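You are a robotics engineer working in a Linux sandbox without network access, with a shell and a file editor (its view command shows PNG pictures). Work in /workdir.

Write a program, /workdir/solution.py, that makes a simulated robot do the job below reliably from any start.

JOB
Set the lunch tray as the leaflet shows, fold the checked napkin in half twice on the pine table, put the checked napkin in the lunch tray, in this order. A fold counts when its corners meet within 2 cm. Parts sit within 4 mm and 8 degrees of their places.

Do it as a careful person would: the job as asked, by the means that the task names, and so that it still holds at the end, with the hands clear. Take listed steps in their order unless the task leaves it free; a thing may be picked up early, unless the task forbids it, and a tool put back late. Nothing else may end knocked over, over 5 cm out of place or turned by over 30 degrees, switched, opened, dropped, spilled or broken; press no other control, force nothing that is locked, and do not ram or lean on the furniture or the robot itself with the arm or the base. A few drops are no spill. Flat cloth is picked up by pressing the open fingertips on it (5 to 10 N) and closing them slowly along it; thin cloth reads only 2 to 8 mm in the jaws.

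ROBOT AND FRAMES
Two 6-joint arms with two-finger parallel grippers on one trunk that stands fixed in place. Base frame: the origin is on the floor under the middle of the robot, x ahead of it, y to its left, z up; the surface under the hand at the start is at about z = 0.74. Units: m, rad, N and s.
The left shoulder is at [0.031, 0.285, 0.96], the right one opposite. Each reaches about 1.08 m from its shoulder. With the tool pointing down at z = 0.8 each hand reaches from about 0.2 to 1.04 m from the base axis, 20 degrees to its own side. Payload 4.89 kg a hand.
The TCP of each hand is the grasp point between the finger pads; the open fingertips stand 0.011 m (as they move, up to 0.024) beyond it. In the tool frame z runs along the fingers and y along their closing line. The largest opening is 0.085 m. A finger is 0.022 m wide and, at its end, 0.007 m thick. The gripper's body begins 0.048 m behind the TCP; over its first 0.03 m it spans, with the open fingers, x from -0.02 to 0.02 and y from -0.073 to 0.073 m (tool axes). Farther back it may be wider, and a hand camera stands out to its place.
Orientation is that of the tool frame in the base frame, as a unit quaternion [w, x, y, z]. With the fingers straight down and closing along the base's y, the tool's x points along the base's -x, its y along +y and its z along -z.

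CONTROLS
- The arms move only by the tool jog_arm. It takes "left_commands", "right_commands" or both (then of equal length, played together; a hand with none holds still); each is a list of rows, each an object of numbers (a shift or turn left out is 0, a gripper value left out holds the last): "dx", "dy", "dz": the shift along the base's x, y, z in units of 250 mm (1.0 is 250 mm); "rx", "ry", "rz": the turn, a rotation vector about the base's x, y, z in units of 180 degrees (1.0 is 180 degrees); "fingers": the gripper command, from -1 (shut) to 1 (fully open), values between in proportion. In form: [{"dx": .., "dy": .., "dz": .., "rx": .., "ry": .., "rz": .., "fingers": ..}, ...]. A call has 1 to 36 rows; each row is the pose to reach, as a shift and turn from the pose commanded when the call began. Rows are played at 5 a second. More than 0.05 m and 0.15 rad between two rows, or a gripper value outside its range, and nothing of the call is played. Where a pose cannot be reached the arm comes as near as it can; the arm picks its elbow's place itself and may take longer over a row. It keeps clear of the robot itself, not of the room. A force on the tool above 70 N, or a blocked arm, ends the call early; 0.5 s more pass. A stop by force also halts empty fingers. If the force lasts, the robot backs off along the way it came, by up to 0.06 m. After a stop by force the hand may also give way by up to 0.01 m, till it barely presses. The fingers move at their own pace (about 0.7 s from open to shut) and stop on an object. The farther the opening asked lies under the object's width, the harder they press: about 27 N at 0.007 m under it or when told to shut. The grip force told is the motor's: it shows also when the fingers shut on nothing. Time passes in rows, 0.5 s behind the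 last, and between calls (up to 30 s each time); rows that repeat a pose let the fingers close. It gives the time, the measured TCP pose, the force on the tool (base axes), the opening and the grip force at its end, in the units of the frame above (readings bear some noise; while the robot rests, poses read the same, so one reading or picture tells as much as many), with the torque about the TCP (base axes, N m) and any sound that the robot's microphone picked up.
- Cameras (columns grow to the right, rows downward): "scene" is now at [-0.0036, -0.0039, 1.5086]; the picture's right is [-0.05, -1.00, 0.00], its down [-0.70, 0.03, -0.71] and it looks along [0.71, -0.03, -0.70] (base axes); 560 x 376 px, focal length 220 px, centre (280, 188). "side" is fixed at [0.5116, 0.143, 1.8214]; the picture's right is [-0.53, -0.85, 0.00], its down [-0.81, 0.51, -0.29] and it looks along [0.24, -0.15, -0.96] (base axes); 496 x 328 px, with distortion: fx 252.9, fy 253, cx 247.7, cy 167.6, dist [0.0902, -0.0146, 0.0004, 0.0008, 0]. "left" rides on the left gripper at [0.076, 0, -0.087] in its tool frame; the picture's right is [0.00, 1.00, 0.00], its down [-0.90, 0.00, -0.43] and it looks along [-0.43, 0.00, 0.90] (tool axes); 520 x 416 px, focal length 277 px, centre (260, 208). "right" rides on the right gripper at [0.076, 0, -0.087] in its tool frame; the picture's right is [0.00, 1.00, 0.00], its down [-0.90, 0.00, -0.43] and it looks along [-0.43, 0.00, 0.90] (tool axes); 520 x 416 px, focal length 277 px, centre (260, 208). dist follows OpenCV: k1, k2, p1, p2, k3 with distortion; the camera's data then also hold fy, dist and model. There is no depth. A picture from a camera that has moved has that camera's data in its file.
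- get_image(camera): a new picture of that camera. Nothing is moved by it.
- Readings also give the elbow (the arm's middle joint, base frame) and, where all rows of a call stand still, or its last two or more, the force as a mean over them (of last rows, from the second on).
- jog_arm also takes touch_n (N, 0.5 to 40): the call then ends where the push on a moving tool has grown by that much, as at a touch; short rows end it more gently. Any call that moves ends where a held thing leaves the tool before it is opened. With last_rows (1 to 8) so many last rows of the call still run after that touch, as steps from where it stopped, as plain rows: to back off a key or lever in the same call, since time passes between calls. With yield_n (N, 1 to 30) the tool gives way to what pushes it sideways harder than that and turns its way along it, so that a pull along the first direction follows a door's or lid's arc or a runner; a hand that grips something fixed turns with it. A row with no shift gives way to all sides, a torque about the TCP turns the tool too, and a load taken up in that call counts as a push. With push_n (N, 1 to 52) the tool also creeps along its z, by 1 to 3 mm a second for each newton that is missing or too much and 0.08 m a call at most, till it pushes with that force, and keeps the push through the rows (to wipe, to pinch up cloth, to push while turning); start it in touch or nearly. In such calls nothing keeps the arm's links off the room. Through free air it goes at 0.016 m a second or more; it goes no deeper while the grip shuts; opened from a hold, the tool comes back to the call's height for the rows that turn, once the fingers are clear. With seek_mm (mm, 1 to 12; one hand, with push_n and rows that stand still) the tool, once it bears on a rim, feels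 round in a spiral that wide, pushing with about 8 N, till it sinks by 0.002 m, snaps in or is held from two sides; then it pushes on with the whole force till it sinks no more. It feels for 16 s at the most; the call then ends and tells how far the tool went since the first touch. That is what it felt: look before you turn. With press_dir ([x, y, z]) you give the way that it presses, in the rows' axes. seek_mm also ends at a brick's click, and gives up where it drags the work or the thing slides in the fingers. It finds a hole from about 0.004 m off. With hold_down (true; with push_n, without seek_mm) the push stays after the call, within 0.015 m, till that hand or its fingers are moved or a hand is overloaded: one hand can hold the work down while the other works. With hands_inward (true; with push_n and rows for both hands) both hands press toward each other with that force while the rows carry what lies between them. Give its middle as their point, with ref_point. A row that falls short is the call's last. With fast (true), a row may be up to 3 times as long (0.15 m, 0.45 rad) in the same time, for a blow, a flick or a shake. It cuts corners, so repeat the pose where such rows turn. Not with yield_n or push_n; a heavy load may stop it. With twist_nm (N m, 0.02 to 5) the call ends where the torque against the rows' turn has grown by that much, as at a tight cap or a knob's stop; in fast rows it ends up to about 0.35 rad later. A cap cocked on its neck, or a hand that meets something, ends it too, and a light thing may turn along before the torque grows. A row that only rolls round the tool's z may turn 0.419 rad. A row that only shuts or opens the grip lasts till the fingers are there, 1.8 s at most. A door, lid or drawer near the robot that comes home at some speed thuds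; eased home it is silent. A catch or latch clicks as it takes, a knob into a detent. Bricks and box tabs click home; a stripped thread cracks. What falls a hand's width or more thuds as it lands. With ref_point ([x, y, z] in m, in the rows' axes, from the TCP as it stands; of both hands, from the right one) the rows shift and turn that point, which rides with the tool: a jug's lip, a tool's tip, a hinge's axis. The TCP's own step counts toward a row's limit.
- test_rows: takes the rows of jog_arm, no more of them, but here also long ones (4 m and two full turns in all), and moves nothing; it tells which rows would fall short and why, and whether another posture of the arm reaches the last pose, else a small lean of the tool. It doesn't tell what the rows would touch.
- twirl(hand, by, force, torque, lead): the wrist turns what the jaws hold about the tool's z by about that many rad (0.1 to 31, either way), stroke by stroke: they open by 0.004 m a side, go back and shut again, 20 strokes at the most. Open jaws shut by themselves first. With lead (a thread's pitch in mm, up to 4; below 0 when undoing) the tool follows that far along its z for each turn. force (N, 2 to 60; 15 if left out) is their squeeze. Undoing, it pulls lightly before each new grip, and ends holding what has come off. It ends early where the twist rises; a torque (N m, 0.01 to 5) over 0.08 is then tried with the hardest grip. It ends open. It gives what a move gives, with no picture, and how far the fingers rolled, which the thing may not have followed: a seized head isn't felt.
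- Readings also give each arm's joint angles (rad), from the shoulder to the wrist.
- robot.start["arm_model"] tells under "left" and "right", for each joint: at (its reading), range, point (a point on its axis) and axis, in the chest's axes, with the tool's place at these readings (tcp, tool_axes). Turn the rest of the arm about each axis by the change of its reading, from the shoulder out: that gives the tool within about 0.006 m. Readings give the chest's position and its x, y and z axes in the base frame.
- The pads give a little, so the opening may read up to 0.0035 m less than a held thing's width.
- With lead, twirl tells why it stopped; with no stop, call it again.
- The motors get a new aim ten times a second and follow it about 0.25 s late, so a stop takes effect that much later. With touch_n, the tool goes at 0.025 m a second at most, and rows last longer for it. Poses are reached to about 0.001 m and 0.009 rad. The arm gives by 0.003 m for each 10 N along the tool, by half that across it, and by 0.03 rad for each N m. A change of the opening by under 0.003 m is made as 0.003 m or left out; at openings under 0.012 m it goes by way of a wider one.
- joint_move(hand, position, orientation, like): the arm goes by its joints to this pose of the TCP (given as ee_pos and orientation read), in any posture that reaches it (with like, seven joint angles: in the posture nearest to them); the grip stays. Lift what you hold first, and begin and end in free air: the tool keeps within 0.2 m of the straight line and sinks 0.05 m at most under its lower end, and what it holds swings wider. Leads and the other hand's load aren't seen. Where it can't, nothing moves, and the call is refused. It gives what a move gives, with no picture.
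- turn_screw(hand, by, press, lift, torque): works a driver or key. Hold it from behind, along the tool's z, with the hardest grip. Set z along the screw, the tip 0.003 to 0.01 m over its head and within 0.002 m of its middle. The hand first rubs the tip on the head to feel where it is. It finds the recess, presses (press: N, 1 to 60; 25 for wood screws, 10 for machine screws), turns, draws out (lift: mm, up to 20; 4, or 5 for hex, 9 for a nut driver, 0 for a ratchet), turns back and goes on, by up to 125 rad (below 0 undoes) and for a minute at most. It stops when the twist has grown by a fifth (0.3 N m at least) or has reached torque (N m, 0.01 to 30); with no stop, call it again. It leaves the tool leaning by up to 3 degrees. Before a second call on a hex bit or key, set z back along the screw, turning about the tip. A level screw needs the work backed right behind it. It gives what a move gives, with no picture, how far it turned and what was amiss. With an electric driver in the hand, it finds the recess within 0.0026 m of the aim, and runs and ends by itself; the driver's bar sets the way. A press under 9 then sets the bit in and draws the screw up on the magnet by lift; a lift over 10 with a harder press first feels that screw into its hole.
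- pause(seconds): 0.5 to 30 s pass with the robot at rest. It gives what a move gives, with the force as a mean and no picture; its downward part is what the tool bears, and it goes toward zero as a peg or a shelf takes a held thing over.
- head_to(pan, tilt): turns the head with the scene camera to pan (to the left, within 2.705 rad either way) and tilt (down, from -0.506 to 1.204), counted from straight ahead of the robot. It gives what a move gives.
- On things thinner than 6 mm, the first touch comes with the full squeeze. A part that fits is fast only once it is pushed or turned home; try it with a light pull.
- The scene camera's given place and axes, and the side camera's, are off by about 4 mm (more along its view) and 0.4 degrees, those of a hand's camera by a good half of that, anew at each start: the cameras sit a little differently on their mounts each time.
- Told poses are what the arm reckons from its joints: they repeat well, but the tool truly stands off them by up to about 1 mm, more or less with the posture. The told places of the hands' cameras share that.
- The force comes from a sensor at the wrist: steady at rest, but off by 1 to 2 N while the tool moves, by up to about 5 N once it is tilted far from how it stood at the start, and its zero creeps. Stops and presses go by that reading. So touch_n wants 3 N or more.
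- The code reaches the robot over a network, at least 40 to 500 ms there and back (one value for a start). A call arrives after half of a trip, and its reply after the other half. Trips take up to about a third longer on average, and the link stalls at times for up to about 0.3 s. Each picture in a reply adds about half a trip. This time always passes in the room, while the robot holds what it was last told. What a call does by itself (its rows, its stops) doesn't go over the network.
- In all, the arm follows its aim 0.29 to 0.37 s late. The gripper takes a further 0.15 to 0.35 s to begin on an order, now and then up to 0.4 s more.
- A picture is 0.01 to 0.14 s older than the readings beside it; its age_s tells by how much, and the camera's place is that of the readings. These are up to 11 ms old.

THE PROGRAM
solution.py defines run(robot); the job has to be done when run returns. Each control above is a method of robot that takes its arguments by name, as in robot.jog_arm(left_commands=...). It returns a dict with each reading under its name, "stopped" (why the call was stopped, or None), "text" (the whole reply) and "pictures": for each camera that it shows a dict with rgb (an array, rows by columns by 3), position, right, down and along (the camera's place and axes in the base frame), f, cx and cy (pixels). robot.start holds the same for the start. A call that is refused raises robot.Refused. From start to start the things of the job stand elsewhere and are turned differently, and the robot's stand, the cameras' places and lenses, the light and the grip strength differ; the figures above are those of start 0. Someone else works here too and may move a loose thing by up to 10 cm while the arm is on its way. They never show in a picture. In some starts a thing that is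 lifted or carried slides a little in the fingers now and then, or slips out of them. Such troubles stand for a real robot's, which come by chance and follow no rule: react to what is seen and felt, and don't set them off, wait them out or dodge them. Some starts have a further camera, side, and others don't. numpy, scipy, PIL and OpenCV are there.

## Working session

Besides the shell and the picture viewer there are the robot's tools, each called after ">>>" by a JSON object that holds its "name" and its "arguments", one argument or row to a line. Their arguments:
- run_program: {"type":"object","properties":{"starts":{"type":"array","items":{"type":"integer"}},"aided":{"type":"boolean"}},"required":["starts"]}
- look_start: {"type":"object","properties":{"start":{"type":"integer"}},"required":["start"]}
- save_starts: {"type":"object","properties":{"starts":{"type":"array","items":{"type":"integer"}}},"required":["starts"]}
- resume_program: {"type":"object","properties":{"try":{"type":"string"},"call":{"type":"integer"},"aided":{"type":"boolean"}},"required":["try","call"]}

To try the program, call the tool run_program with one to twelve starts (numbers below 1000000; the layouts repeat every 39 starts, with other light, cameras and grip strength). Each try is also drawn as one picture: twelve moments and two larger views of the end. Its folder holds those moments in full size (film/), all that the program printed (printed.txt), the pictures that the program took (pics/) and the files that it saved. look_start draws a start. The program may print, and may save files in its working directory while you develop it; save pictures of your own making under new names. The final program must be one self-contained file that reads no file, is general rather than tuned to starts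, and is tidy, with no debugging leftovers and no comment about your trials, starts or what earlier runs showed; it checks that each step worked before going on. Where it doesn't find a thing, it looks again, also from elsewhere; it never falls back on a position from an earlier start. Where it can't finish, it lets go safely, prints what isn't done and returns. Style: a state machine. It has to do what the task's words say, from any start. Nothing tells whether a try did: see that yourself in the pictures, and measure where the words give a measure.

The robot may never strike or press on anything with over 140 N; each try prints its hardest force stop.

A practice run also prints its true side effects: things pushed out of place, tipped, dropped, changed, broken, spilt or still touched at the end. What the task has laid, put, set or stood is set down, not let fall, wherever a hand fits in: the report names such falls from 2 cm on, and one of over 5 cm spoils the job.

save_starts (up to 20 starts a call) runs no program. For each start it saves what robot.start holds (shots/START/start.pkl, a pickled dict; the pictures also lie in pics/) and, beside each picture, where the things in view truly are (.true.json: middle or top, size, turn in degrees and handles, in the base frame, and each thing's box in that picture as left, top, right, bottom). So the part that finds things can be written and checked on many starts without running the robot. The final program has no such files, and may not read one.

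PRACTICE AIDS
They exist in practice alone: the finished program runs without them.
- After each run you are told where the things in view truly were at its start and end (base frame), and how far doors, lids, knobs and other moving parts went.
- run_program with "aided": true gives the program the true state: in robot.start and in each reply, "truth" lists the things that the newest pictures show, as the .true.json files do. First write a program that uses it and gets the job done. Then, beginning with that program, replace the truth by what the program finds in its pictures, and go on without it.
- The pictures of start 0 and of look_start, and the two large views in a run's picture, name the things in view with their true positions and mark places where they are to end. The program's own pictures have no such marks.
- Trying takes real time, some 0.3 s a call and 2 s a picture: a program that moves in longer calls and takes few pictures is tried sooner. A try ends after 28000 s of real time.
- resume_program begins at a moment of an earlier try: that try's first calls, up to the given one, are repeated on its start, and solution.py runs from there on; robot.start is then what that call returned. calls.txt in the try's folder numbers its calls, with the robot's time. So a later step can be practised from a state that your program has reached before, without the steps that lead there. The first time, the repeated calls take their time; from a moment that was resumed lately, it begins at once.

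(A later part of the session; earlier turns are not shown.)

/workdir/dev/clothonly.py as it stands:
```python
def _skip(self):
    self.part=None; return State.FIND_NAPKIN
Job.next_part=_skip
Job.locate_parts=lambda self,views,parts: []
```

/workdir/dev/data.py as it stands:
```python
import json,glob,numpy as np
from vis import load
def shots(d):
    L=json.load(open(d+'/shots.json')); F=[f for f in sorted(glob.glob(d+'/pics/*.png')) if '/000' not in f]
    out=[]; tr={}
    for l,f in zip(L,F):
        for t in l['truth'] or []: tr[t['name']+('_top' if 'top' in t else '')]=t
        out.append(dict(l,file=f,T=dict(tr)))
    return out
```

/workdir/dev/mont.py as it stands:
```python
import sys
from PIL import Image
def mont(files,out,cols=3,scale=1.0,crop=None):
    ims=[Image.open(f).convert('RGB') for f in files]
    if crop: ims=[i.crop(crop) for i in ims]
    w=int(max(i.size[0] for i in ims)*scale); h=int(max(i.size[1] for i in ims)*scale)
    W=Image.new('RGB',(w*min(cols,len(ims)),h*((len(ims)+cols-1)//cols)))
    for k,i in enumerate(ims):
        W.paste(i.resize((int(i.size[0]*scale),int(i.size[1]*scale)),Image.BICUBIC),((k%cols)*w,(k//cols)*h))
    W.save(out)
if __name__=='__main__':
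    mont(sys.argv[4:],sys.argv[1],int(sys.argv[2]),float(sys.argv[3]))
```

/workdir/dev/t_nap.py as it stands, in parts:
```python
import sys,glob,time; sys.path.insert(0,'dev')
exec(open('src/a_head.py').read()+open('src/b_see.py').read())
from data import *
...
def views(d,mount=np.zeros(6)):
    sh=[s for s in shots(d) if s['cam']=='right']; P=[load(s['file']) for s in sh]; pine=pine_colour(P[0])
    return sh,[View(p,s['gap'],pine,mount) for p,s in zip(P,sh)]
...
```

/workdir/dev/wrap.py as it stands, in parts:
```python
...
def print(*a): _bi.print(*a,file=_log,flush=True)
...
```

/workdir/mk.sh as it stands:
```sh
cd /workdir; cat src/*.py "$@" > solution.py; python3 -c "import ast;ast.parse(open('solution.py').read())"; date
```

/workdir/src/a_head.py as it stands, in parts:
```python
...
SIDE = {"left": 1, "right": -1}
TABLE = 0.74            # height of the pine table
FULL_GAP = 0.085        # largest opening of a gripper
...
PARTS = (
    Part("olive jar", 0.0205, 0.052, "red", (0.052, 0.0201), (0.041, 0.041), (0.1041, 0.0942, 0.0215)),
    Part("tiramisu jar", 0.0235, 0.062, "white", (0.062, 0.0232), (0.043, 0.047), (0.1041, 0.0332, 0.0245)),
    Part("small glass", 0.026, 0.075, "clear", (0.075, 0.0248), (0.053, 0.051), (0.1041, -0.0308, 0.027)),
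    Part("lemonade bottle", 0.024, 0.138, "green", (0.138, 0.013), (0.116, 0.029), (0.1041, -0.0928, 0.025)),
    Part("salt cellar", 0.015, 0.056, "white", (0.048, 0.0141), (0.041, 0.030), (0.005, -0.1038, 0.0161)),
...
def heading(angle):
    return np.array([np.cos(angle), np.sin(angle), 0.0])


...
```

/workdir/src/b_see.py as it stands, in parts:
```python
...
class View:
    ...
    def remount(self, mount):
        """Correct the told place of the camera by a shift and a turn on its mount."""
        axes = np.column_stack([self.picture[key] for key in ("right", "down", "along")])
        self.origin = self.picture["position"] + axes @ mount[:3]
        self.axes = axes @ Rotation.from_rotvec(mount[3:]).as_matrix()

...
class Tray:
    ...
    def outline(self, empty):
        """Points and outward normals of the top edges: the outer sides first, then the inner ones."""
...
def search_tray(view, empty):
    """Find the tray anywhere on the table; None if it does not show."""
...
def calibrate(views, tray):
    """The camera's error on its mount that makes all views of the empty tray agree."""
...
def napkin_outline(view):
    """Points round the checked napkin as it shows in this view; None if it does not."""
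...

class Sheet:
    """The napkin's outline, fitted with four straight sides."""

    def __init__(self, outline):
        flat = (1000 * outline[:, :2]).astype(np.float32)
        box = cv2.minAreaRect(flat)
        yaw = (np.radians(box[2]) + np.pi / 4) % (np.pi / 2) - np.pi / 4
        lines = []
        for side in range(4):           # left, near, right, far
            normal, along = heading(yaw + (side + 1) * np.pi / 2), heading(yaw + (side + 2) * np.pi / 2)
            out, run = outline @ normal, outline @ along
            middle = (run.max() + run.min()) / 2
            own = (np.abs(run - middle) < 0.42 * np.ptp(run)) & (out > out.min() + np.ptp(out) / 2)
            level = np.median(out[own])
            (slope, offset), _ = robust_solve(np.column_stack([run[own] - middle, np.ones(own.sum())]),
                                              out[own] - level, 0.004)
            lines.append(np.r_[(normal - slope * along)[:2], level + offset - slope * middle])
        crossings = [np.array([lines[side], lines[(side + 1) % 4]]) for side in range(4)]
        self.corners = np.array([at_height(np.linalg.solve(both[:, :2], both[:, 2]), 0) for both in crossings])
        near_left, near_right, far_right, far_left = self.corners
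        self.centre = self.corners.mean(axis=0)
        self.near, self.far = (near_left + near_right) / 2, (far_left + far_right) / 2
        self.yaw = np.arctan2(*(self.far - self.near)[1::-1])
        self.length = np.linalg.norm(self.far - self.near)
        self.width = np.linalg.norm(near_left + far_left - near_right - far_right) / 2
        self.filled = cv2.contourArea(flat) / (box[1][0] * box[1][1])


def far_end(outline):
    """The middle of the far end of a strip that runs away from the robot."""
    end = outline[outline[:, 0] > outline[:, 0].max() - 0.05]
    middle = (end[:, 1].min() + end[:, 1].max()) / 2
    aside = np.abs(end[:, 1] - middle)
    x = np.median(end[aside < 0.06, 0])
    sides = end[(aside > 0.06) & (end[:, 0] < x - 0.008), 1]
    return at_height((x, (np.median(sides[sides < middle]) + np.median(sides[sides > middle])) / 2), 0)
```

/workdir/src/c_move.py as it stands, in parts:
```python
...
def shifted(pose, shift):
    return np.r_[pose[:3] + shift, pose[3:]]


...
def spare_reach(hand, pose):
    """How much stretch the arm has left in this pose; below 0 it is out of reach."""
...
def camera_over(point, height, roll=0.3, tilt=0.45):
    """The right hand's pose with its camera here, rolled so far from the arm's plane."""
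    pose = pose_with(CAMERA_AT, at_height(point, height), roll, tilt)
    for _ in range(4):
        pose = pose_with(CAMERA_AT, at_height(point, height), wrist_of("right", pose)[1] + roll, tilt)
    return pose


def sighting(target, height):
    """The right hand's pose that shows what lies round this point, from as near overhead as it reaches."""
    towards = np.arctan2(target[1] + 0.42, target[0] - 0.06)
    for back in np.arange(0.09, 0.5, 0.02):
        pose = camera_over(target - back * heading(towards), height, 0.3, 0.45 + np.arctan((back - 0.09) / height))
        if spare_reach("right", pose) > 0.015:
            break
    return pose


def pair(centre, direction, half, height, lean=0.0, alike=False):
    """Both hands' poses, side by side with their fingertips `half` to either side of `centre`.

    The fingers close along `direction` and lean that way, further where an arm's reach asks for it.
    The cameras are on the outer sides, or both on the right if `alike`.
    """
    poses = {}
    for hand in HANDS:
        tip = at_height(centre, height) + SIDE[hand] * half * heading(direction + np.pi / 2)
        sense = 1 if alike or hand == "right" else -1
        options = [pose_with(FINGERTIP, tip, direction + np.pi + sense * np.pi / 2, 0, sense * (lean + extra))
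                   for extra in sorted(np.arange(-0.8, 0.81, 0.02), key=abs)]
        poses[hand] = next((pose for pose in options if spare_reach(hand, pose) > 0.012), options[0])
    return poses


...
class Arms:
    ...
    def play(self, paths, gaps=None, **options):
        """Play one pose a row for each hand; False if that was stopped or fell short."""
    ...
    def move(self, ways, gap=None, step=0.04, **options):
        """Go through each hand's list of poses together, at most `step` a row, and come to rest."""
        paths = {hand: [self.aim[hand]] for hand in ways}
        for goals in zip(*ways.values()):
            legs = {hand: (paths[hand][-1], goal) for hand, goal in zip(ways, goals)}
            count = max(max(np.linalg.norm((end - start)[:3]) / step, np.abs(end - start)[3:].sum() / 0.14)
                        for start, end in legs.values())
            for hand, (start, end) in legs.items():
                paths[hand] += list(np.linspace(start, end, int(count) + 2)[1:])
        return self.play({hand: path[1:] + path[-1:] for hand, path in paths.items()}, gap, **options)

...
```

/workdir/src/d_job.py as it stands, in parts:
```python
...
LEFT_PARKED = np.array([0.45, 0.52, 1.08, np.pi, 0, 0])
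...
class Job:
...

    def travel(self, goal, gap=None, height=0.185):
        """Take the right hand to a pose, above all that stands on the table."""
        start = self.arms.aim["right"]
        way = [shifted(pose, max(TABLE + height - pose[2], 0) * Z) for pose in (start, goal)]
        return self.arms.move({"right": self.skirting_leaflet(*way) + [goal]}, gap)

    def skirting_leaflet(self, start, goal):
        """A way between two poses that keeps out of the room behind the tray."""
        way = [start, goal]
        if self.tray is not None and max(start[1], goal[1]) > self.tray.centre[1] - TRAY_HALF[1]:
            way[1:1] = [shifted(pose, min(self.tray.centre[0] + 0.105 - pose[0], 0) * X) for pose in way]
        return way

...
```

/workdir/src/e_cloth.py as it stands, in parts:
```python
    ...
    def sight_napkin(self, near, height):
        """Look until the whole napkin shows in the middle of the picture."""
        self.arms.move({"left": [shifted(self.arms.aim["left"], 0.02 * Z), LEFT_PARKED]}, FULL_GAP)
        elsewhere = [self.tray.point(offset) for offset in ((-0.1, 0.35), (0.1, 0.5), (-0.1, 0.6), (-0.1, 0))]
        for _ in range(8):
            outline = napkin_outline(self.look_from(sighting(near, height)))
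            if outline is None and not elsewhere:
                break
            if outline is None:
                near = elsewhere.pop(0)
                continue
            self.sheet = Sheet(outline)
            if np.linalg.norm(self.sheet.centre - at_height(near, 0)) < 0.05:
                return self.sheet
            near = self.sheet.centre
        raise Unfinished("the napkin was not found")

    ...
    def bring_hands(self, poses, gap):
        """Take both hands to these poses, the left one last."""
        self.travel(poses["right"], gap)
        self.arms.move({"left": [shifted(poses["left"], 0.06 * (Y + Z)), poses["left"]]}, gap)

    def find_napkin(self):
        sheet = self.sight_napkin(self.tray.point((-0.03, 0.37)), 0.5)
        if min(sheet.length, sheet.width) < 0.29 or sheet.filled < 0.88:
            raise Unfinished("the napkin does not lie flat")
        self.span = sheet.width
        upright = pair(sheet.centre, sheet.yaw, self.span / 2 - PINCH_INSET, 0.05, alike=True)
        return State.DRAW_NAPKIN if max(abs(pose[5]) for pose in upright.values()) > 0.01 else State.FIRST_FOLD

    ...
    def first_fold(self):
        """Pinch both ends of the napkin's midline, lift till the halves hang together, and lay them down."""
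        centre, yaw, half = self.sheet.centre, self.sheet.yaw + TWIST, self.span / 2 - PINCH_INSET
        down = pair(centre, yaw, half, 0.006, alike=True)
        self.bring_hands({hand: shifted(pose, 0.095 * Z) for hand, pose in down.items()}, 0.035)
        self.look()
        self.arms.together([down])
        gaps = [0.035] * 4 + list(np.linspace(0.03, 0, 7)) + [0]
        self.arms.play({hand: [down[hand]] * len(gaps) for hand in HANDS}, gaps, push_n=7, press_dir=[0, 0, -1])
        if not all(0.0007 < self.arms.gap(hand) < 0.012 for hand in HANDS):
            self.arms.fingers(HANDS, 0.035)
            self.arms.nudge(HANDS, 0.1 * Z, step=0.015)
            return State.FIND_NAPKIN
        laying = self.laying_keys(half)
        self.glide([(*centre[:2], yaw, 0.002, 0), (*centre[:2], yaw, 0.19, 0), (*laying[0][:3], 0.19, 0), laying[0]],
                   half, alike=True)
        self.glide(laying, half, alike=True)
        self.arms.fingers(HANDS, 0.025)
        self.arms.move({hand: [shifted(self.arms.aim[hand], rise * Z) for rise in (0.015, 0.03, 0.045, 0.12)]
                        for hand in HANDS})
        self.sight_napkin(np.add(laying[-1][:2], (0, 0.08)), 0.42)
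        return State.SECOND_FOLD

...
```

View /workdir/tmp/a.png

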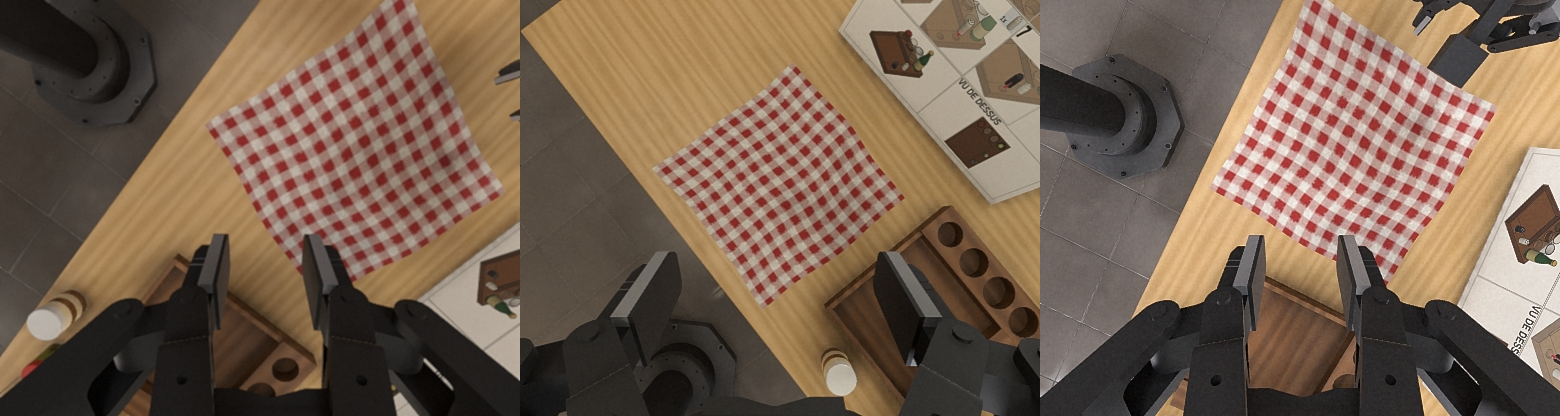

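```bash
cd /workdir && tail -12 runs/023_start26/log.txt | cut -c1-200; sed -n '/FIND_NAPKIN/,$p' runs/023_start16/log.txt | cut -c1-200 | head -30;  python3 dev/mont.py tmp/a.png 3 1 $(for s in 26 16; do ls runs/023_start$s/pics/*.png | tail -1; done) runs/023_start26/film/$(ls runs/023_start26/film | tail -1)
```

```text
    ~~~~~~~~~~~~~~~~~^^^^^^^^^^^^^^^^^^^^^^^^^^^^^^^^^^^^^^^^^
  File "solution.py", line 1100, in g
    r=f(*a,**k); print('   ',f.__name__,_short(r)); return r
  File "solution.py", line 903, in sight_napkin
    outline = napkin_outline(self.look_from(sighting(near, height)))
                                            ~~~~~~~~^^^^^^^^^^^^^^
  File "solution.py", line 533, in sighting
    pose = camera_over(target - back * heading(towards), height, 0.3, 0.45 + np.arctan((back - 0.09) / height))
                       ~~~~~~~^~~~~~~~~~~~~~~~~~~~~~~~~
ValueError: operands could not be broadcast together with shapes (2,) (3,) 

END
STATE FIND_NAPKIN 
  #12 t22 l3 [0.4497, 0.5199, 1.0801] F[-0.3, 0.1, 0.3] g0.0852  
      nap (70 342 1) (69 20 1) (392 13 1) (392 336 1) spread 460
  #13 t26 r18 [0.7683, 0.1003, 1.1285] F[-1.9, 1.3, 0.9] g0.0852  
  #14 picture right
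    sight_napkin Sheet([[713, 337], [704, 21], [1021, 11], [1026, 325]] L0.3147 W0.3149 yaw-0.034 fill0.92)
RESULT FIND_NAPKIN (70 342 1) (69 20 1) (392 13 1) (392 336 1) spread 460
STATE DRAW_NAPKIN 
  #15 t30 r36 [0.7566, 0.082, 1.0539] F[-0.3, 0.3, -0.3] g0.0204  
  #16 t34 l15 [0.7482, 0.3024, 0.8598] F[0.4, 0.1, 0.2] g0.0204  
  #17 t39 l22 [0.7481, 0.3026, 0.7699] F[-0.1, -0.4, 0.6] g0.0204 r22 [0.7388, 0.0532, 0.7703] F[-0.3, 0.3, -0.2] g0.0204  
  #18 t43 l15 [0.6718, 0.2494, 0.7654] F[0.8, 0.4, 2.1] g0.0204 r15 [0.6718, -0.0002, 0.7653] F[0.0, 0.0, 1.8] g0.0204 {'push_n': 3, 'press_dir': [0, 0, -1]} 
      nap (-5 289 1) (8 -32 1) (331 -25 1) (317 298 1) spread 460
  #19 t45 l8 [0.6718, 0.2491, 0.864] F[-0.6, 0.1, 0.1] g0.0204 r8 [0.6712, -0.0009, 0.8639] F[-0.4, -0.2, -1.0] g0.0204  
RESULT DRAW_NAPKIN (-6 289 1) (8 -32 1) (331 -25 1) (317 298 1) spread 461
STATE FIND_NAPKIN 
  #20 t49 l14 [0.4498, 0.5193, 1.0789] F[0.0, -0.7, -0.2] g0.0852  
  #21 t57 r36 [0.7681, 0.1, 1.1271] F[-0.9, 1.3, 0.6] g0.0848  
  #22 t58 r2 [0.7682, 0.0998, 1.1271] F[-0.8, 1.4, 0.6] g0.0848  
  #23 picture right
  #24 t60 r7 [0.703, 0.0545, 1.1271] F[-1.3, 1.5, 1.2] g0.0848  
  #25 picture right
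    sight_napkin Sheet([[637, 284], [644, -30], [960, -27], [952, 288]] L0.3150 W0.3142 yaw0.010 fill0.91)
RESULT FIND_NAPKIN (-6 289 1) (8 -32 1) (331 -25 1) (317 298 1) spread 461
STATE FIRST_FOLD 
  #26 t69 r36 [0.7995, -0.0103, 0.894] F[-0.2, 0.2, 0.1] g0.0352  
  #27 t70 r2 [0.7993, -0.0104, 0.8635] F[0.1, -0.1, -0.5] g0.0352  
  #28 t74 l16 [0.7967, 0.2671, 0.8638] F[-0.3, -0.2, 0.4] g0.0356  
  #29 picture right
  #30 t75 l4 [0.7972, 0.2676, 0.7682] F[-0.3, 0.0, 0.1] g0.0356 r4 [0.7996, -0.0103, 0.7687] F[-0.6, 0.2, -0.5] g0.0352  
```

View /workdir/tmp/a.png

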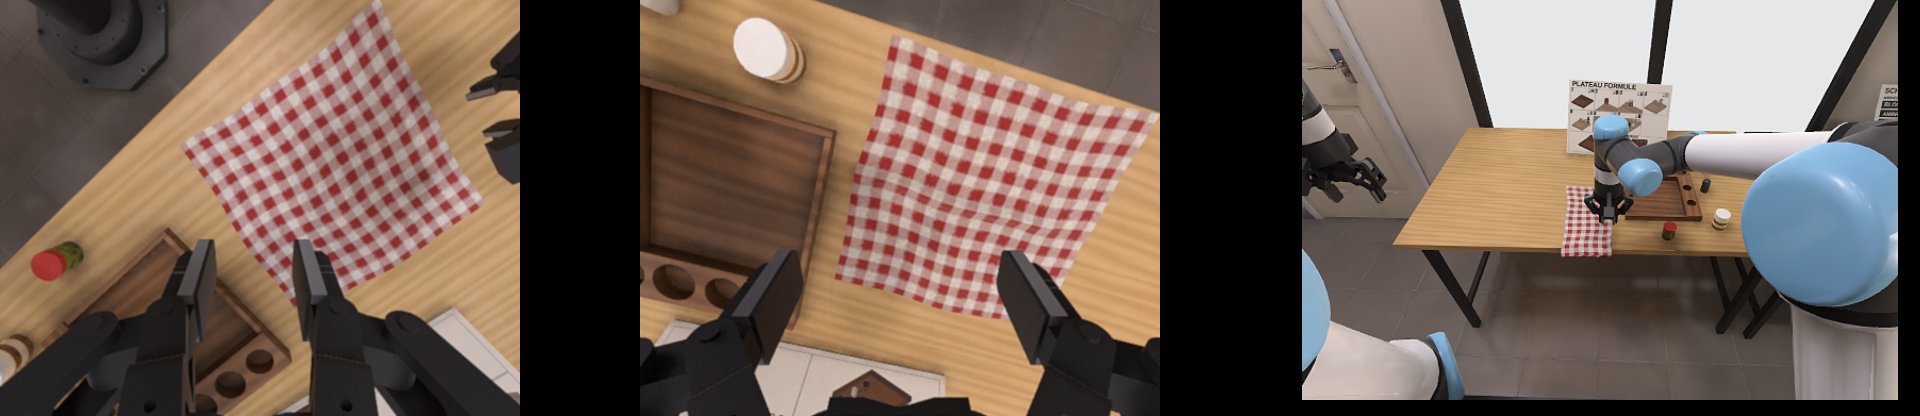

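```bash
cd /workdir && tail -22 runs/023_start16/log.txt | cut -c1-200 | head -12; python3 - <<'E'
s=open('src/b_see.py').read()
i=s.index('class Sheet'); j=s.index('def far_end')
s=s[:i]+'''class Sheet:
    """The napkin's outline, taken as a four-cornered sheet."""

    def __init__(self, outline):
        flat = (1000 * outline[:, :2]).astype(np.float32)
        box = cv2.minAreaRect(flat)
        yaw = (np.radians(box[2]) + np.pi / 4) % (np.pi / 2) - np.pi / 4
        corners = []
        for diagonal in (heading(yaw + np.pi * k / 4) for k in (3, 5, 7, 1)):
            out = outline @ diagonal
            tip = outline[out > out.max() - 0.008].mean(axis=0)
            corners.append(tip + (0.5 * (out.max() - tip @ diagonal) + 0.003) * diagonal)
        self.corners = near_left, near_right, far_right, far_left = np.array(corners)
        self.centre = self.corners.mean(axis=0)
        self.near, self.far = (near_left + near_right) / 2, (far_left + far_right) / 2
        self.yaw = np.arctan2(*(self.far - self.near)[1::-1])
        self.length = np.linalg.norm(self.far - self.near)
        self.width = np.linalg.norm(near_left + far_left - near_right - far_right) / 2
        self.filled = cv2.contourArea(flat) / (box[1][0] * box[1][1])


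'''+s[j:]
open('src/b_see.py','w').write(s)
s=open('src/c_move.py').read()
i=s.index('def sighting'); j=s.index('def pair')
s=s[:i]+'''def sighting(target, height):
    """The right hand's pose that shows this point clear of the fingers, from as near overhead as it reaches."""
    towards = heading(np.arctan2(target[1] + 0.42, target[0] - 0.06))
    for back in np.arange(0.04, 0.6, 0.02):
        pose = camera_over(target[:2] - back * towards[:2], height, 0.3, 0.22 + np.arctan(back / height))
        if spare_reach("right", pose) > 0.02:
            break
    return pose


def within_reach(hand, start, goal):
    """A way between two poses, drawn in towards the arm as far as the turn of the hand asks for."""
    home = np.array([0.45, 0.2 * SIDE[hand]])
    for share in np.arange(0, 1, 0.05):
        way = [np.r_[pose[:2] + share * (home - pose[:2]), pose[2:]] for pose in (start, goal)]
        if all(spare_reach(hand, pose) > 0.008 for pose in np.linspace(*way, 16)[1:-1]):
            return [start, *way, goal] if share else way
    return [start, goal]


'''+s[j:]
open('src/c_move.py','w').write(s)
s=open('src/d_job.py').read()
i=s.index('    def travel'); j=s.index('    def skirting')
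s=s[:i]+'''    def travel(self, goal, gap=None, hand="right"):
        """Take a hand to a pose, above all that stands on the table."""
        start = self.arms.aim[hand]
        way = self.skirting_leaflet(*(shifted(pose, max(TABLE + 0.185 - pose[2], 0) * Z) for pose in (start, goal)))
        middle = len(way) // 2
        way[middle - 1:middle + 1] = within_reach(hand, *way[middle - 1:middle + 1])
        return self.arms.move({hand: way + [goal]}, gap)

'''+s[j:]
open('src/d_job.py','w').write(s)
s=open('src/e_cloth.py').read()
s=s.replace('''self.arms.move({"left": [shifted(self.arms.aim["left"], 0.02 * Z), LEFT_PARKED]}, FULL_GAP)''','''self.travel(LEFT_PARKED, FULL_GAP, "left")''')
s=s.replace('''        self.arms.move({"left": [shifted(poses["left"], 0.06 * (Y + Z)), poses["left"]]}, gap)''','''        self.travel(poses["left"], gap, "left")''')
s=s.replace("(-0.03, 0.37)), 0.5)","(-0.03, 0.37)), 0.54)").replace("(0, 0.08)), 0.42)","(0, 0.08)), 0.46)")
open('src/e_cloth.py','w').write(s)
s=open('src/c_move.py').read()
s=s.replace('''            count = max(max(np.linalg.norm((end - start)[:3]) / step, np.abs(end - start)[3:].sum() / 0.14)
                        for start, end in legs.values())
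            for hand, (start, end) in legs.items():
                paths[hand] += list(np.linspace(start, end, int(count) + 2)[1:])
        return self.play({hand: path[1:] + path[-1:] for hand, path in paths.items()}, gap, **options)''','''            count = max(max(np.linalg.norm((end - start)[:3]) / step, np.abs(end - start)[3:].sum() / 0.14)
                        for start, end in legs.values())
            for hand, (start, end) in legs.items():
                paths[hand] += list(np.linspace(start, end, int(count + 0.999) + 1)[1:])
        return self.play({hand: path[1:] + path[-1:] for hand, path in paths.items()}, gap, **options)''')
open('src/c_move.py','w').write(s)
E
cat > dev/t_sheet.py <<'E'
exec(open('dev/t_nap.py').read().split("if __name__")[0])
for d in sorted(glob.glob(sys.argv[1])):
    sh,V=views(d); T=search_tray(V[0],PARTS); m,T=calibrate(V[:5],T)
    for s,v in zip(sh,V):
        if 'FIND_NAPKIN' in s['tag']:
            v.remount(m); S=Sheet(napkin_outline(v)); C=np.array(s['T']['checked napkin']['own_corners']); ex=C[2]+C[3]-C[0]-C[1]
            print(d[-4:],(S.corners-C)[:,:2].ravel()*1000,'c',(S.centre-C.mean(0))[:2]*1000,'yaw %.3f L %.4f W %.4f'%(S.yaw-np.arctan2(ex[1],ex[0]),S.length,S.width))
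E
python3 dev/t_sheet.py 'runs/023_*'
```

```text
RESULT FIND_NAPKIN (-6 289 1) (8 -32 1) (331 -25 1) (317 298 1) spread 461
STATE FIRST_FOLD 
  #26 t69 r36 [0.7995, -0.0103, 0.894] F[-0.2, 0.2, 0.1] g0.0352  
  #27 t70 r2 [0.7993, -0.0104, 0.8635] F[0.1, -0.1, -0.5] g0.0352  
  #28 t74 l16 [0.7967, 0.2671, 0.8638] F[-0.3, -0.2, 0.4] g0.0356  
  #29 picture right
  #30 t75 l4 [0.7972, 0.2676, 0.7682] F[-0.3, 0.0, 0.1] g0.0356 r4 [0.7996, -0.0103, 0.7687] F[-0.6, 0.2, -0.5] g0.0352  
  #31 t80 l12 [0.7965, 0.2675, 0.7653] F[-1.7, 0.3, 8.1] g0.0000 r12 [0.7993, -0.0104, 0.7651] F[-0.7, -0.3, 6.5] g0.0016 {'push_n': 7, 'press_dir': [0, 0, -1]} 
      nap (14 293 1) (25 -31 1) (313 -30 1) (313 293 1) spread 440
  #32 t82 l3 [0.7965, 0.2675, 0.7648] F[-0.2, -0.5, 0.6] g0.0348 r3 [0.8002, -0.0104, 0.7643] F[-0.3, -0.9, 0.2] g0.0348  
      nap (3 293 1) (9 -29 1) (322 -28 1) (318 293 1) spread 453
  #33 t84 l8 [0.7967, 0.2676, 0.8616] F[-0.2, -0.1, -0.2] g0.0348 r8 [0.7994, -0.0107, 0.8611] F[-0.4, -0.4, -1.0] g0.0348  
rt11 [ 1.8 -3.6  0.3 -0.2 -3.2 -0.7  0.9 -6.2] c [-0.  -2.7] yaw -0.004 L 0.3200 W 0.3184
rt16 [-0.9 -1.1 -0.9  0.2 -4.6  2.6 -1.8 -2.5] c [-2.1 -0.2] yaw 0.002 L 0.3202 W 0.3193
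rt16 [-2.4  0.2 -1.6  1.6 -4.6  2.4 -1.4 -2. ] c [-2.5  0.6] yaw -0.002 L 0.3221 W 0.3193
rt16 [-2.2 -0.4 -1.3  1.4 -5.2  2.8 -1.9 -2.4] c [-2.6  0.4] yaw -0.001 L 0.3213 W 0.3187
rt16 [  1.7  -3.3  -1.4   0.7  -4.3   1.2   0.4 -15.2] c [-0.9 -4.1] yaw -0.018 L 0.3120 W 0.3113
rt16 [ -1.7  -0.1  -1.6   0.1  -4.7   1.6   3.6 -76.6] c [ -1.1 -18.8] yaw -0.118 L 0.3173 W 0.2823
rt19 [-1.2  1.3 -0.5  3.7 -5.   4.3 -1.1  0.7] c [-2.   2.5] yaw 0.001 L 0.3207 W 0.3196
rt26 [-1.3  3.3 -1.8  2.9 -4.3  5.  -0.4  1.2] c [-2.   3.1] yaw -0.000 L 0.3221 W 0.3216
rt30 [ 0.4  1.3  0.5  2.9 -4.3  1.6  1.  -1.3] c [-0.6  1.1] yaw -0.003 L 0.3203 W 0.3199
rt35 [ 2.4 -0.9  2.9  2.6 -0.7  4.7  1.3 -0.5] c [1.5 1.5] yaw 0.001 L 0.3204 W 0.3195
art8 [ 0.7 -0.7  0.1  2.2 -2.9  2.3  0.7 -1.8] c [-0.4  0.5] yaw -0.002 L 0.3205 W 0.3195
art9 [-0.8 -1.3  0.1  1.2 -4.   3.1 -2.  -2.4] c [-1.7  0.1] yaw 0.001 L 0.3200 W 0.3186
```

```bash
cd /workdir && sed -i 's/self.span = sheet.width/self.span = sheet.width + 0.003/' src/e_cloth.py && sh mk.sh dev/wrap.py dev/clothonly.py; cat > dev/res.sh <<'E'
for d in runs/$1_*; do echo "== $d"; grep -hE "${2:-RESULT (FIRST|SECOND|CARRY|CHECK_NAP)|Not fin|CRASH|Error|STOP|^tab|push_n.: 7}" $d/log.txt | sed -E 's/F\[[^]]*\]//g; s/\{.push.*//' | cut -c1-${3:-170}; done
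E
```

```text
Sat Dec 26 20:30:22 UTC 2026
```

>>> {"name": "run_program", "arguments": {
  "starts": [35,26,9,19,30,16],
  "aided": true
}}

```text
start 35: the program ran to its end; ended at 70 s after 31 calls; force stops 0; side effects: none; picture: runs/024_start35/film.png
truly, at the start (base frame, m): olive jar middle [0.655, -0.33, 0.766], turned -163.0 degrees; tiramisu jar middle [0.624, -0.239, 0.771], turned -17.0 degrees; small glass middle [0.65, -0.418, 0.777], turned 71.0 degrees; lemonade bottle middle [0.936, -0.411, 0.809], turned 0.0 degrees; salt cellar middle [0.746, -0.423, 0.768], turned -155.0 degrees; pepper pot middle [0.816, -0.396, 0.768], turned -75.0 degrees; checked napkin middle [0.826, 0.21, 0.74], its own corners [[0.718, 0.421, 0.741], [0.621, 0.112, 0.741], [0.927, 0.009, 0.741], [1.024, 0.317, 0.741]], 100% lying open; pine table top [0.942, 0.03, 0.74], turned -90.0 degrees; lunch tray top [0.813, -0.173, 0.746], turned -90.0 degrees
truly, at the end (base frame, m): olive jar middle [0.655, -0.33, 0.766], turned -163.0 degrees; tiramisu jar middle [0.624, -0.239, 0.771], turned -17.0 degrees; small glass middle [0.65, -0.418, 0.777], turned 71.0 degrees; lemonade bottle middle [0.936, -0.411, 0.809], turned 0.0 degrees; salt cellar middle [0.746, -0.423, 0.768], turned -155.0 degrees; pepper pot middle [0.816, -0.396, 0.768], turned -75.0 degrees; checked napkin middle [0.719, 0.077, 0.741], its own corners [[0.889, 0.163, 0.741], [0.565, 0.156, 0.739], [0.558, 0.137, 0.722], [0.874, 0.156, 0.741]], 52% lying open; pine table top [0.942, 0.03, 0.74], turned -90.0 degrees; lunch tray top [0.813, -0.173, 0.746], turned -90.0 degrees; lunch tray middle [0.844, -0.195, 0.754], turned -90.0 degrees; leaflet middle [1.139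, 0.11, 0.873], turned -99.0 degrees

start 26: the program ran to its end; ended at 191 s after 60 calls; force stops 0; side effects: none; picture: runs/024_start26/film.png
truly, at the start (base frame, m): olive jar middle [0.638, -0.202, 0.766], turned 24.0 degrees; tiramisu jar middle [0.688, -0.379, 0.771], turned 71.0 degrees; small glass middle [0.737, -0.522, 0.777], turned 144.0 degrees; lemonade bottle middle [0.991, -0.396, 0.809], turned 11.0 degrees; salt cellar middle [0.668, -0.488, 0.768], turned -6.0 degrees; pepper pot middle [0.865, -0.37, 0.768], turned 49.0 degrees; checked napkin middle [0.815, 0.164, 0.74], its own corners [[0.669, 0.35, 0.741], [0.633, 0.029, 0.741], [0.953, -0.014, 0.741], [0.989, 0.307, 0.741]], 100% lying open; pine table top [0.942, 0.03, 0.74], turned -90.0 degrees; lunch tray top [0.813, -0.173, 0.746], turned -90.0 degrees; lunch tray middle [0.844, -0.195, 0.754], turned -90.0 degrees
truly, at the end (base frame, m): olive jar middle [0.638, -0.202, 0.766], turned 24.0 degrees; tiramisu jar middle [0.688, -0.379, 0.771], turned 71.0 degrees; small glass middle [0.737, -0.522, 0.777], turned 144.0 degrees; lemonade bottle middle [0.991, -0.396, 0.809], turned 11.0 degrees; salt cellar middle [0.668, -0.488, 0.768], turned -6.0 degrees; pepper pot middle [0.865, -0.37, 0.768], turned 49.0 degrees; checked napkin middle [0.813, -0.185, 0.749], its own corners [[0.883, -0.096, 0.748], [0.908, -0.116, 0.747], [0.906, -0.127, 0.752], [0.855, -0.104, 0.747]], 29% lying open; pine table top [0.942, 0.03, 0.74], turned -90.0 degrees; lunch tray top [0.813, -0.173, 0.746], turned -90.0 degrees; lunch tray middle [0.844, -0.195, 0.754], turned -90.0 degrees

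start 9: the program ran to its end; ended at 186 s after 62 calls; force stops 0; side effects: none; picture: runs/024_start9/film.png
truly, at the start (base frame, m): olive jar middle [0.665, -0.434, 0.766], turned 159.0 degrees; tiramisu jar middle [0.646, -0.243, 0.771], turned -2.0 degrees; small glass middle [0.723, -0.342, 0.777], turned 23.0 degrees; lemonade bottle middle [0.862, -0.354, 0.809], turned -94.0 degrees; salt cellar middle [0.936, -0.471, 0.768], turned -146.0 degrees; pepper pot middle [0.649, -0.147, 0.768], turned -162.0 degrees; checked napkin middle [0.773, 0.223, 0.74], its own corners [[0.61, 0.392, 0.741], [0.605, 0.07, 0.741], [0.928, 0.059, 0.741], [0.932, 0.382, 0.741]], 100% lying open; pine table top [0.942, 0.08, 0.74], turned -90.0 degrees; lunch tray top [0.813, -0.123, 0.746], turned -90.0 degrees; lunch tray middle [0.844, -0.145, 0.754], turned -90.0 degrees
truly, at the end (base frame, m): olive jar middle [0.665, -0.434, 0.766], turned 159.0 degrees; tiramisu jar middle [0.646, -0.243, 0.771], turned -2.0 degrees; small glass middle [0.723, -0.342, 0.777], turned 23.0 degrees; lemonade bottle middle [0.862, -0.354, 0.809], turned -94.0 degrees; salt cellar middle [0.936, -0.471, 0.768], turned -146.0 degrees; pepper pot middle [0.649, -0.147, 0.768], turned -162.0 degrees; checked napkin middle [0.815, -0.132, 0.749], its own corners [[0.887, -0.051, 0.747], [0.886, -0.042, 0.747], [0.888, -0.043, 0.748], [0.884, -0.067, 0.747]], 28% lying open; pine table top [0.942, 0.08, 0.74], turned -90.0 degrees; lunch tray top [0.813, -0.123, 0.746], turned -90.0 degrees; lunch tray middle [0.844, -0.145, 0.754], turned -90.0 degrees

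start 19: the program ran to its end; ended at 206 s after 70 calls; force stops 0; side effects: none; picture: runs/024_start19/film.png
truly, at the start (base frame, m): olive jar middle [0.649, -0.255, 0.766], turned 39.0 degrees; tiramisu jar middle [0.643, -0.132, 0.771], turned -28.0 degrees; small glass middle [0.771, -0.328, 0.777], turned 178.0 degrees; lemonade bottle middle [0.874, -0.414, 0.809], turned -91.0 degrees; salt cellar middle [0.753, -0.405, 0.768], turned -141.0 degrees; pepper pot middle [0.666, -0.332, 0.768], turned -118.0 degrees; checked napkin middle [0.844, 0.235, 0.74], its own corners [[0.653, 0.374, 0.741], [0.705, 0.055, 0.741], [1.025, 0.102, 0.741], [0.972, 0.42, 0.741]], 100% lying open; pine table top [0.942, 0.08, 0.74], turned -90.0 degrees; lunch tray top [0.813, -0.123, 0.746], turned -90.0 degrees
truly, at the end (base frame, m): olive jar middle [0.649, -0.255, 0.766], turned 39.0 degrees; tiramisu jar middle [0.643, -0.132, 0.771], turned -28.0 degrees; small glass middle [0.771, -0.328, 0.777], turned 178.0 degrees; lemonade bottle middle [0.874, -0.414, 0.809], turned -91.0 degrees; salt cellar middle [0.753, -0.405, 0.768], turned -141.0 degrees; pepper pot middle [0.666, -0.332, 0.768], turned -118.0 degrees; checked napkin middle [0.804, -0.13, 0.749], its own corners [[0.87, -0.042, 0.748], [0.899, -0.059, 0.747], [0.898, -0.067, 0.751], [0.853, -0.053, 0.747]], 29% lying open; pine table top [0.942, 0.08, 0.74], turned -90.0 degrees; lunch tray top [0.813, -0.123, 0.746], turned -90.0 degrees; lunch tray middle [0.844, -0.145, 0.754], turned -90.0 degrees

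start 30: the program ran to its end; ended at 172 s after 63 calls; force stops 0; side effects: none; picture: runs/024_start30/film.png
truly, at the start (base frame, m): olive jar middle [0.607, -0.153, 0.766], turned -106.0 degrees; tiramisu jar middle [0.584, -0.238, 0.771], turned 163.0 degrees; small glass middle [0.678, -0.473, 0.777], turned -105.0 degrees; lemonade bottle middle [0.818, -0.486, 0.809], turned 110.0 degrees; salt cellar middle [0.626, -0.371, 0.768], turned 4.0 degrees; pepper pot middle [0.908, -0.375, 0.768], turned 63.0 degrees; checked napkin middle [0.769, 0.175, 0.74], its own corners [[0.546, 0.252, 0.741], [0.688, -0.038, 0.741], [0.981, 0.099, 0.741], [0.838, 0.389, 0.741]], 100% lying open; pine table top [0.892, 0.03, 0.74], turned -90.0 degrees; lunch tray top [0.763, -0.173, 0.746], turned -90.0 degrees; lunch tray middle [0.794, -0.195, 0.754], turned -90.0 degrees
truly, at the end (base frame, m): olive jar middle [0.607, -0.153, 0.766], turned -106.0 degrees; tiramisu jar middle [0.584, -0.238, 0.771], turned 163.0 degrees; small glass middle [0.678, -0.473, 0.777], turned -105.0 degrees; lemonade bottle middle [0.818, -0.486, 0.809], turned 110.0 degrees; salt cellar middle [0.626, -0.371, 0.768], turned 4.0 degrees; pepper pot middle [0.908, -0.375, 0.768], turned 63.0 degrees; checked napkin middle [0.757, -0.181, 0.749], its own corners [[0.837, -0.102, 0.747], [0.84, -0.103, 0.747], [0.832, -0.103, 0.76], [0.831, -0.114, 0.746]], 27% lying open; pine table top [0.892, 0.03, 0.74], turned -90.0 degrees; lunch tray top [0.763, -0.173, 0.746], turned -90.0 degrees; lunch tray middle [0.794, -0.195, 0.754], turned -90.0 degrees

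start 16: the program ran to its end; ended at 115 s after 44 calls; force stops 0; side effects: none; picture: runs/024_start16/film.png
truly, at the start (base frame, m): olive jar middle [0.69, -0.35, 0.766], turned 99.0 degrees; tiramisu jar middle [0.698, -0.135, 0.771], turned -131.0 degrees; small glass middle [0.937, -0.471, 0.777], turned -117.0 degrees; lemonade bottle middle [0.952, -0.383, 0.809], turned -106.0 degrees; salt cellar middle [0.674, -0.265, 0.768], turned -32.0 degrees; pepper pot middle [0.771, -0.473, 0.768], turned -137.0 degrees; checked napkin middle [0.867, 0.175, 0.74], its own corners [[0.702, 0.342, 0.741], [0.701, 0.02, 0.741], [1.024, 0.013, 0.741], [1.024, 0.336, 0.741]], 100% lying open; pine table top [0.992, 0.03, 0.74], turned -90.0 degrees; lunch tray top [0.863, -0.173, 0.746], turned -90.0 degrees; lunch tray middle [0.894, -0.195, 0.754], turned -90.0 degrees
truly, at the end (base frame, m): olive jar middle [0.69, -0.35, 0.766], turned 99.0 degrees; tiramisu jar middle [0.698, -0.135, 0.771], turned -131.0 degrees; small glass middle [0.937, -0.471, 0.777], turned -117.0 degrees; lemonade bottle middle [0.952, -0.383, 0.809], turned -106.0 degrees; salt cellar middle [0.674, -0.265, 0.768], turned -32.0 degrees; pepper pot middle [0.771, -0.473, 0.768], turned -137.0 degrees; checked napkin middle [0.773, 0.182, 0.741], its own corners [[0.942, 0.261, 0.742], [0.619, 0.262, 0.741], [0.612, 0.258, 0.735], [0.934, 0.253, 0.741]], 53% lying open; pine table top [0.992, 0.03, 0.74], turned -90.0 degrees; lunch tray top [0.863, -0.173, 0.746], turned -90.0 degrees; lunch tray middle [0.894, -0.195, 0.754], turned -90.0 degrees
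```

```bash
cd /workdir && sh dev/res.sh 024
```

```text
== runs/024_start16
  #30 t78 l12 [0.7985, 0.2695, 0.7652]  g0.0020 r12 [0.7978, -0.0163, 0.7652]  g0.0020 
RESULT FIRST_FOLD (310 261 2) (-13 262 1) (-20 258 -5) (302 253 1) spread 330
Not finished: row 1 steps farther than a row can; nothing moved.
== runs/024_start19
  #30 t83 l12 [0.756, 0.3268, 0.765]  g0.0019 r12 [0.7642, 0.0412, 0.7658]  g0.0019 
RESULT FIRST_FOLD (307 173 2) (-16 171 0) (-17 161 -22) (295 166 1) spread 325
tab 0.021655179741091157 end [0.143 0.089 0.74 ]
RESULT SECOND_FOLD (146 172 2) (162 161 1) (125 147 17) (133 165 1) spread 43
RESULT CARRY_NAPKIN (288 -42 8) (317 -59 7) (316 -67 11) (271 -53 7) spread 47
RESULT CHECK_NAPKIN (288 -42 8) (317 -59 7) (316 -67 11) (271 -53 7) spread 47
== runs/024_start26
  #20 t54 l12 [0.8288, 0.314, 0.7651]  g0.0024 r12 [0.7896, 0.0295, 0.7654]  g0.0045 
RESULT FIRST_FOLD (306 160 2) (-18 156 0) (-23 137 -27) (285 156 1) spread 331
tab 0.024470154968903646 end [0.148  0.0665 0.74  ]
RESULT SECOND_FOLD (152 148 1) (174 138 1) (136 118 4) (131 143 1) spread 43
RESULT CARRY_NAPKIN (301 -96 8) (326 -116 7) (324 -127 12) (273 -104 7) spread 56
RESULT CHECK_NAPKIN (301 -96 8) (326 -116 7) (324 -127 12) (273 -104 7) spread 56
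== runs/024_start30
  #20 t45 l12 [0.7027, 0.3064, 0.7655]  g0.0020 r12 [0.823, 0.0473, 0.7657]  g0.0015 
RESULT FIRST_FOLD (310 122 2) (-14 121 0) (-21 118 -8) (300 112 1) spread 331
tab 0.01999111475868126 end [0.151  0.0325 0.74  ]
RESULT SECOND_FOLD (161 114 1) (172 111 1) (166 108 13) (152 104 1) spread 21
RESULT CARRY_NAPKIN (305 -102 7) (308 -103 7) (300 -103 20) (299 -114 6) spread 18
RESULT CHECK_NAPKIN (305 -102 7) (308 -103 7) (300 -103 20) (299 -114 6) spread 18
== runs/024_start35
  #19 t42 l12 [0.871, 0.3511, 0.7655]  g0.0017 r12 [0.7788, 0.0813, 0.7653]  g0.0017 
RESULT FIRST_FOLD (307 163 1) (-17 156 -1) (-24 137 -18) (292 156 1) spread 333
Not finished: row 1 steps farther than a row can; nothing moved.
== runs/024_start9
  #20 t49 l12 [0.7715, 0.3683, 0.7652]  g0.0020 r12 [0.7625, 0.0827, 0.7653]  g0.0020 
RESULT FIRST_FOLD (311 170 2) (-13 171 0) (-20 166 -6) (302 161 1) spread 331
tab 0.020223246379123372 end [0.15   0.0863 0.74  ]
RESULT SECOND_FOLD (163 168 2) (166 165 2) (167 160 4) (157 159 1) spread 11
RESULT CARRY_NAPKIN (305 -51 7) (304 -42 7) (306 -43 8) (302 -67 7) spread 25
RESULT CHECK_NAPKIN (305 -51 7) (304 -42 7) (306 -43 8) (302 -67 7) spread 25
```

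```bash
cd /workdir && for s in 35 16; do sed -n '/STATE SECOND/,$p' runs/024_start$s/log.txt | cut -c1-200; done;  sed -n '/STATE FIRST/,$p' runs/024_start9/log.txt | sed -E 's/F\[[^]]*\]//g' | cut -c1-200
```

```text
STATE SECOND_FOLD 
  #27 t67 r36 [0.6431, 0.0312, 1.0522] F[0.9, 0.1, 0.4] g0.0599  
  #28 t68 l18 [0.8314, 0.0347, 0.9243] F[0.4, -0.1, 0.3] g0.0605  
  #29 t69 l36 [0.8314, 0.0347, 0.9247] F[0.2, 0.1, 0.3] g0.0605 r36 [0.6431, 0.031, 1.0523] F[0.1, 0.0, -0.1] g0.0599  
  #30 picture right
Not finished: row 1 steps farther than a row can; nothing moved.
END
STATE SECOND_FOLD 
  #39 t109 r36 [0.6272, 0.1095, 0.9003] F[-1.2, 0.4, 0.9] g0.0600  
  #40 t110 r2 [0.6271, 0.1094, 0.8792] F[-1.4, 1.1, 1.2] g0.0600  
  #41 t112 l18 [0.9144, 0.1153, 0.902] F[-0.4, 0.3, -0.2] g0.0600  
  #42 t114 l26 [0.7654, 0.1828, 0.8927] F[-0.4, -0.3, -0.2] g0.0600 r26 [0.6273, 0.1192, 0.8795] F[-1.0, 0.0, 1.0] g0.0600  
  #43 picture right
Not finished: row 1 steps farther than a row can; nothing moved.
END
STATE FIRST_FOLD 
  #15 t36 r36 [0.7617, 0.0824, 0.8958]  g0.0349  
  #16 t37 r2 [0.7615, 0.0822, 0.8651]  g0.0349  
  #17 t41 l14 [0.7712, 0.3685, 0.8649]  g0.0356  
  #18 picture right
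  #19 t43 l4 [0.7705, 0.3682, 0.77]  g0.0356 r4 [0.7616, 0.0823, 0.7703]  g0.0349  
  #20 t49 l12 [0.7715, 0.3683, 0.7652]  g0.0020 r12 [0.7625, 0.0827, 0.7653]  g0.0020 {'push_n': 7, 'press_dir': [0, 0, -1]} 
      nap (47 396 1) (36 72 1) (328 59 1) (333 383 1) spread 439
  #21 t57 l33 [0.8674, 0.2145, 0.9304]  g0.0020 r33 [0.5818, 0.2141, 0.93]  g0.0020  
      nap (312 213 20) (-11 222 18) (-20 214 17) (301 202 22) spread 332
  #22 t61 l18 [0.8671, 0.0246, 0.7708]  g0.0020 r18 [0.581, 0.0239, 0.7694]  g0.0020  
      nap (311 170 2) (-12 171 1) (-20 166 -5) (302 161 1) spread 331
  #23 t64 l3 [0.8672, 0.0248, 0.771]  g0.0248 r3 [0.581, 0.024, 0.7694]  g0.0248  
  #24 t66 l6 [0.8674, 0.0243, 0.8908]  g0.0248 r6 [0.5817, 0.0234, 0.8898]  g0.0248  
  #25 t71 l19 [0.4493, 0.5199, 1.0765]  g0.0853  
  #26 t76 r22 [0.6594, 0.0472, 1.0897]  g0.0853  
  #27 picture right
    sight_napkin Sheet([[564, 169], [555, 10], [881, 9], [891, 169]] L0.3265 W0.1598 yaw0.001 fill0.93)
RESULT FIRST_FOLD (311 170 2) (-13 171 0) (-20 166 -6) (302 161 1) spread 331
STATE SECOND_FOLD 
  #28 t85 r36 [0.5767, 0.0122, 0.8782]  g0.0603  
  #29 t90 l17 [0.577, 0.1661, 0.8791]  g0.0603  
  #30 t93 l13 [0.5888, 0.147, 0.752]  g0.0603 r13 [0.5887, 0.0313, 0.751]  g0.0603  
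      nap (311 170 2) (-12 170 2) (-18 165 -4) (302 161 1) spread 329
  #31 picture right
  #32 t97 l11 [0.5679, 0.1463, 0.759]  g0.0084 r11 [0.5688, 0.0325, 0.7609]  g0.0028  
      nap (297 164 2) (-18 169 22) (-21 162 22) (290 155 1) spread 319
  #33 picture right
  #34 t102 l13 [0.5543, 0.1463, 0.9301]  g0.0024 r13 [0.554, 0.0315, 0.9294]  g0.0020  
      nap (164 168 2) (-28 169 194) (-29 161 197) (158 159 1) spread 274
  #35 picture right
    far_end [0.737  0.0863 0.74  ]
  #36 t104 l2 [0.5463, 0.1468, 0.9302]  g0.0024 r2 [0.5462, 0.0318, 0.9291]  g0.0020  
      nap (159 168 2) (-36 169 194) (-37 161 197) (153 159 1) spread 277
  #37 picture right
    far_end [0.732  0.0863 0.74  ]
tab 0.020223246379123372 end [0.15   0.0863 0.74  ]
  #38 t110 l22 [0.7174, 0.1431, 0.7729]  g0.0024 r22 [0.7165, 0.0291, 0.7704]  g0.0020  
      nap (160 168 3) (136 166 36) (136 158 40) (155 159 1) spread 45
  #39 picture right
  #40 t112 l2 [0.7175, 0.1432, 0.7742]  g0.0024 r2 [0.7165, 0.0291, 0.7729]  g0.0020  
      nap (163 168 3) (136 166 37) (136 157 41) (157 159 1) spread 48
  #41 t114 l3 [0.7174, 0.1432, 0.7742]  g0.0204 r3 [0.7165, 0.0291, 0.7729]  g0.0200  
      nap (163 168 2) (146 162 38) (142 156 40) (157 159 1) spread 45
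  #42 t116 l5 [0.7469, 0.1437, 0.7798]  g0.0204 r5 [0.7469, 0.0288, 0.7787]  g0.0200  
      nap (163 168 2) (166 165 2) (167 160 4) (157 159 1) spread 11
  #43 t118 l4 [0.7176, 0.1435, 0.8799]  g0.0204 r4 [0.7175, 0.0291, 0.879]  g0.0200  
  #44 t122 l17 [0.4493, 0.5199, 1.0766]  g0.0853  
  #45 t130 r36 [0.5896, 0.0299, 0.9892]  g0.0853  
  #46 picture right
    sight_napkin Sheet([[567, 188], [577, 15], [752, 7], [745, 165]] L0.1770 W0.1659 yaw-0.086 fill0.78)
RESULT SECOND_FOLD (163 168 2) (166 165 2) (167 160 4) (157 159 1) spread 11
STATE CARRY_NAPKIN 
  #47 t139 r36 [0.5792, 0.0241, 0.8789]  g0.0652  
  #48 t144 l17 [0.5792, 0.1781, 0.8795]  g0.0652  
  #49 t148 l13 [0.5909, 0.1584, 0.7539]  g0.0652 r13 [0.5905, 0.0436, 0.7529]  g0.0652  
  #50 picture right
  #51 t152 l11 [0.5689, 0.1583, 0.7624]  g0.0043 r11 [0.5689, 0.0437, 0.7618]  g0.0032  
      nap (143 173 2) (143 174 3) (143 171 4) (138 164 1) spread 11
  #52 picture right
  #53 t160 l35 [0.875, -0.0667, 0.9478]  g0.0032 r35 [0.875, -0.1813, 0.9467]  g0.0020  
      nap (307 -50 45) (306 -44 49) (317 -44 51) (306 -65 46) spread 24
  #54 t165 l17 [0.7403, -0.0668, 0.7823]  g0.0036 r17 [0.7396, -0.1812, 0.7807]  g0.0020  
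      nap (305 -51 7) (304 -42 7) (305 -43 8) (302 -67 7) spread 25
  #55 picture right
  #56 t168 l3 [0.7402, -0.0667, 0.7816]  g0.0204 r3 [0.7397, -0.1812, 0.7808]  g0.0200  
  #57 t169 l4 [0.7304, -0.0668, 0.8215]  g0.0204 r4 [0.7297, -0.1811, 0.821]  g0.0200  
  #58 t171 l4 [0.7303, -0.0668, 0.9417]  g0.0204 r4 [0.7298, -0.1809, 0.9407]  g0.0200  
RESULT CARRY_NAPKIN (305 -51 7) (304 -42 7) (306 -43 8) (302 -67 7) spread 25
STATE CHECK_NAPKIN 
  #59 t176 l18 [0.4496, 0.5201, 1.0769]  g0.0853  
  #60 t184 r36 [0.7344, -0.1587, 0.9875]  g0.0848  
  #61 t186 r2 [0.7352, -0.1581, 0.9886]  g0.0848  
  #62 picture right
    sight_napkin Sheet([[728, -32], [729, -221], [915, -203], [890, -42]] L0.1742 W0.1749 yaw0.024 fill0.82)
RESULT CHECK_NAPKIN (305 -51 7) (304 -42 7) (306 -43 8) (302 -67 7) spread 25
END
```

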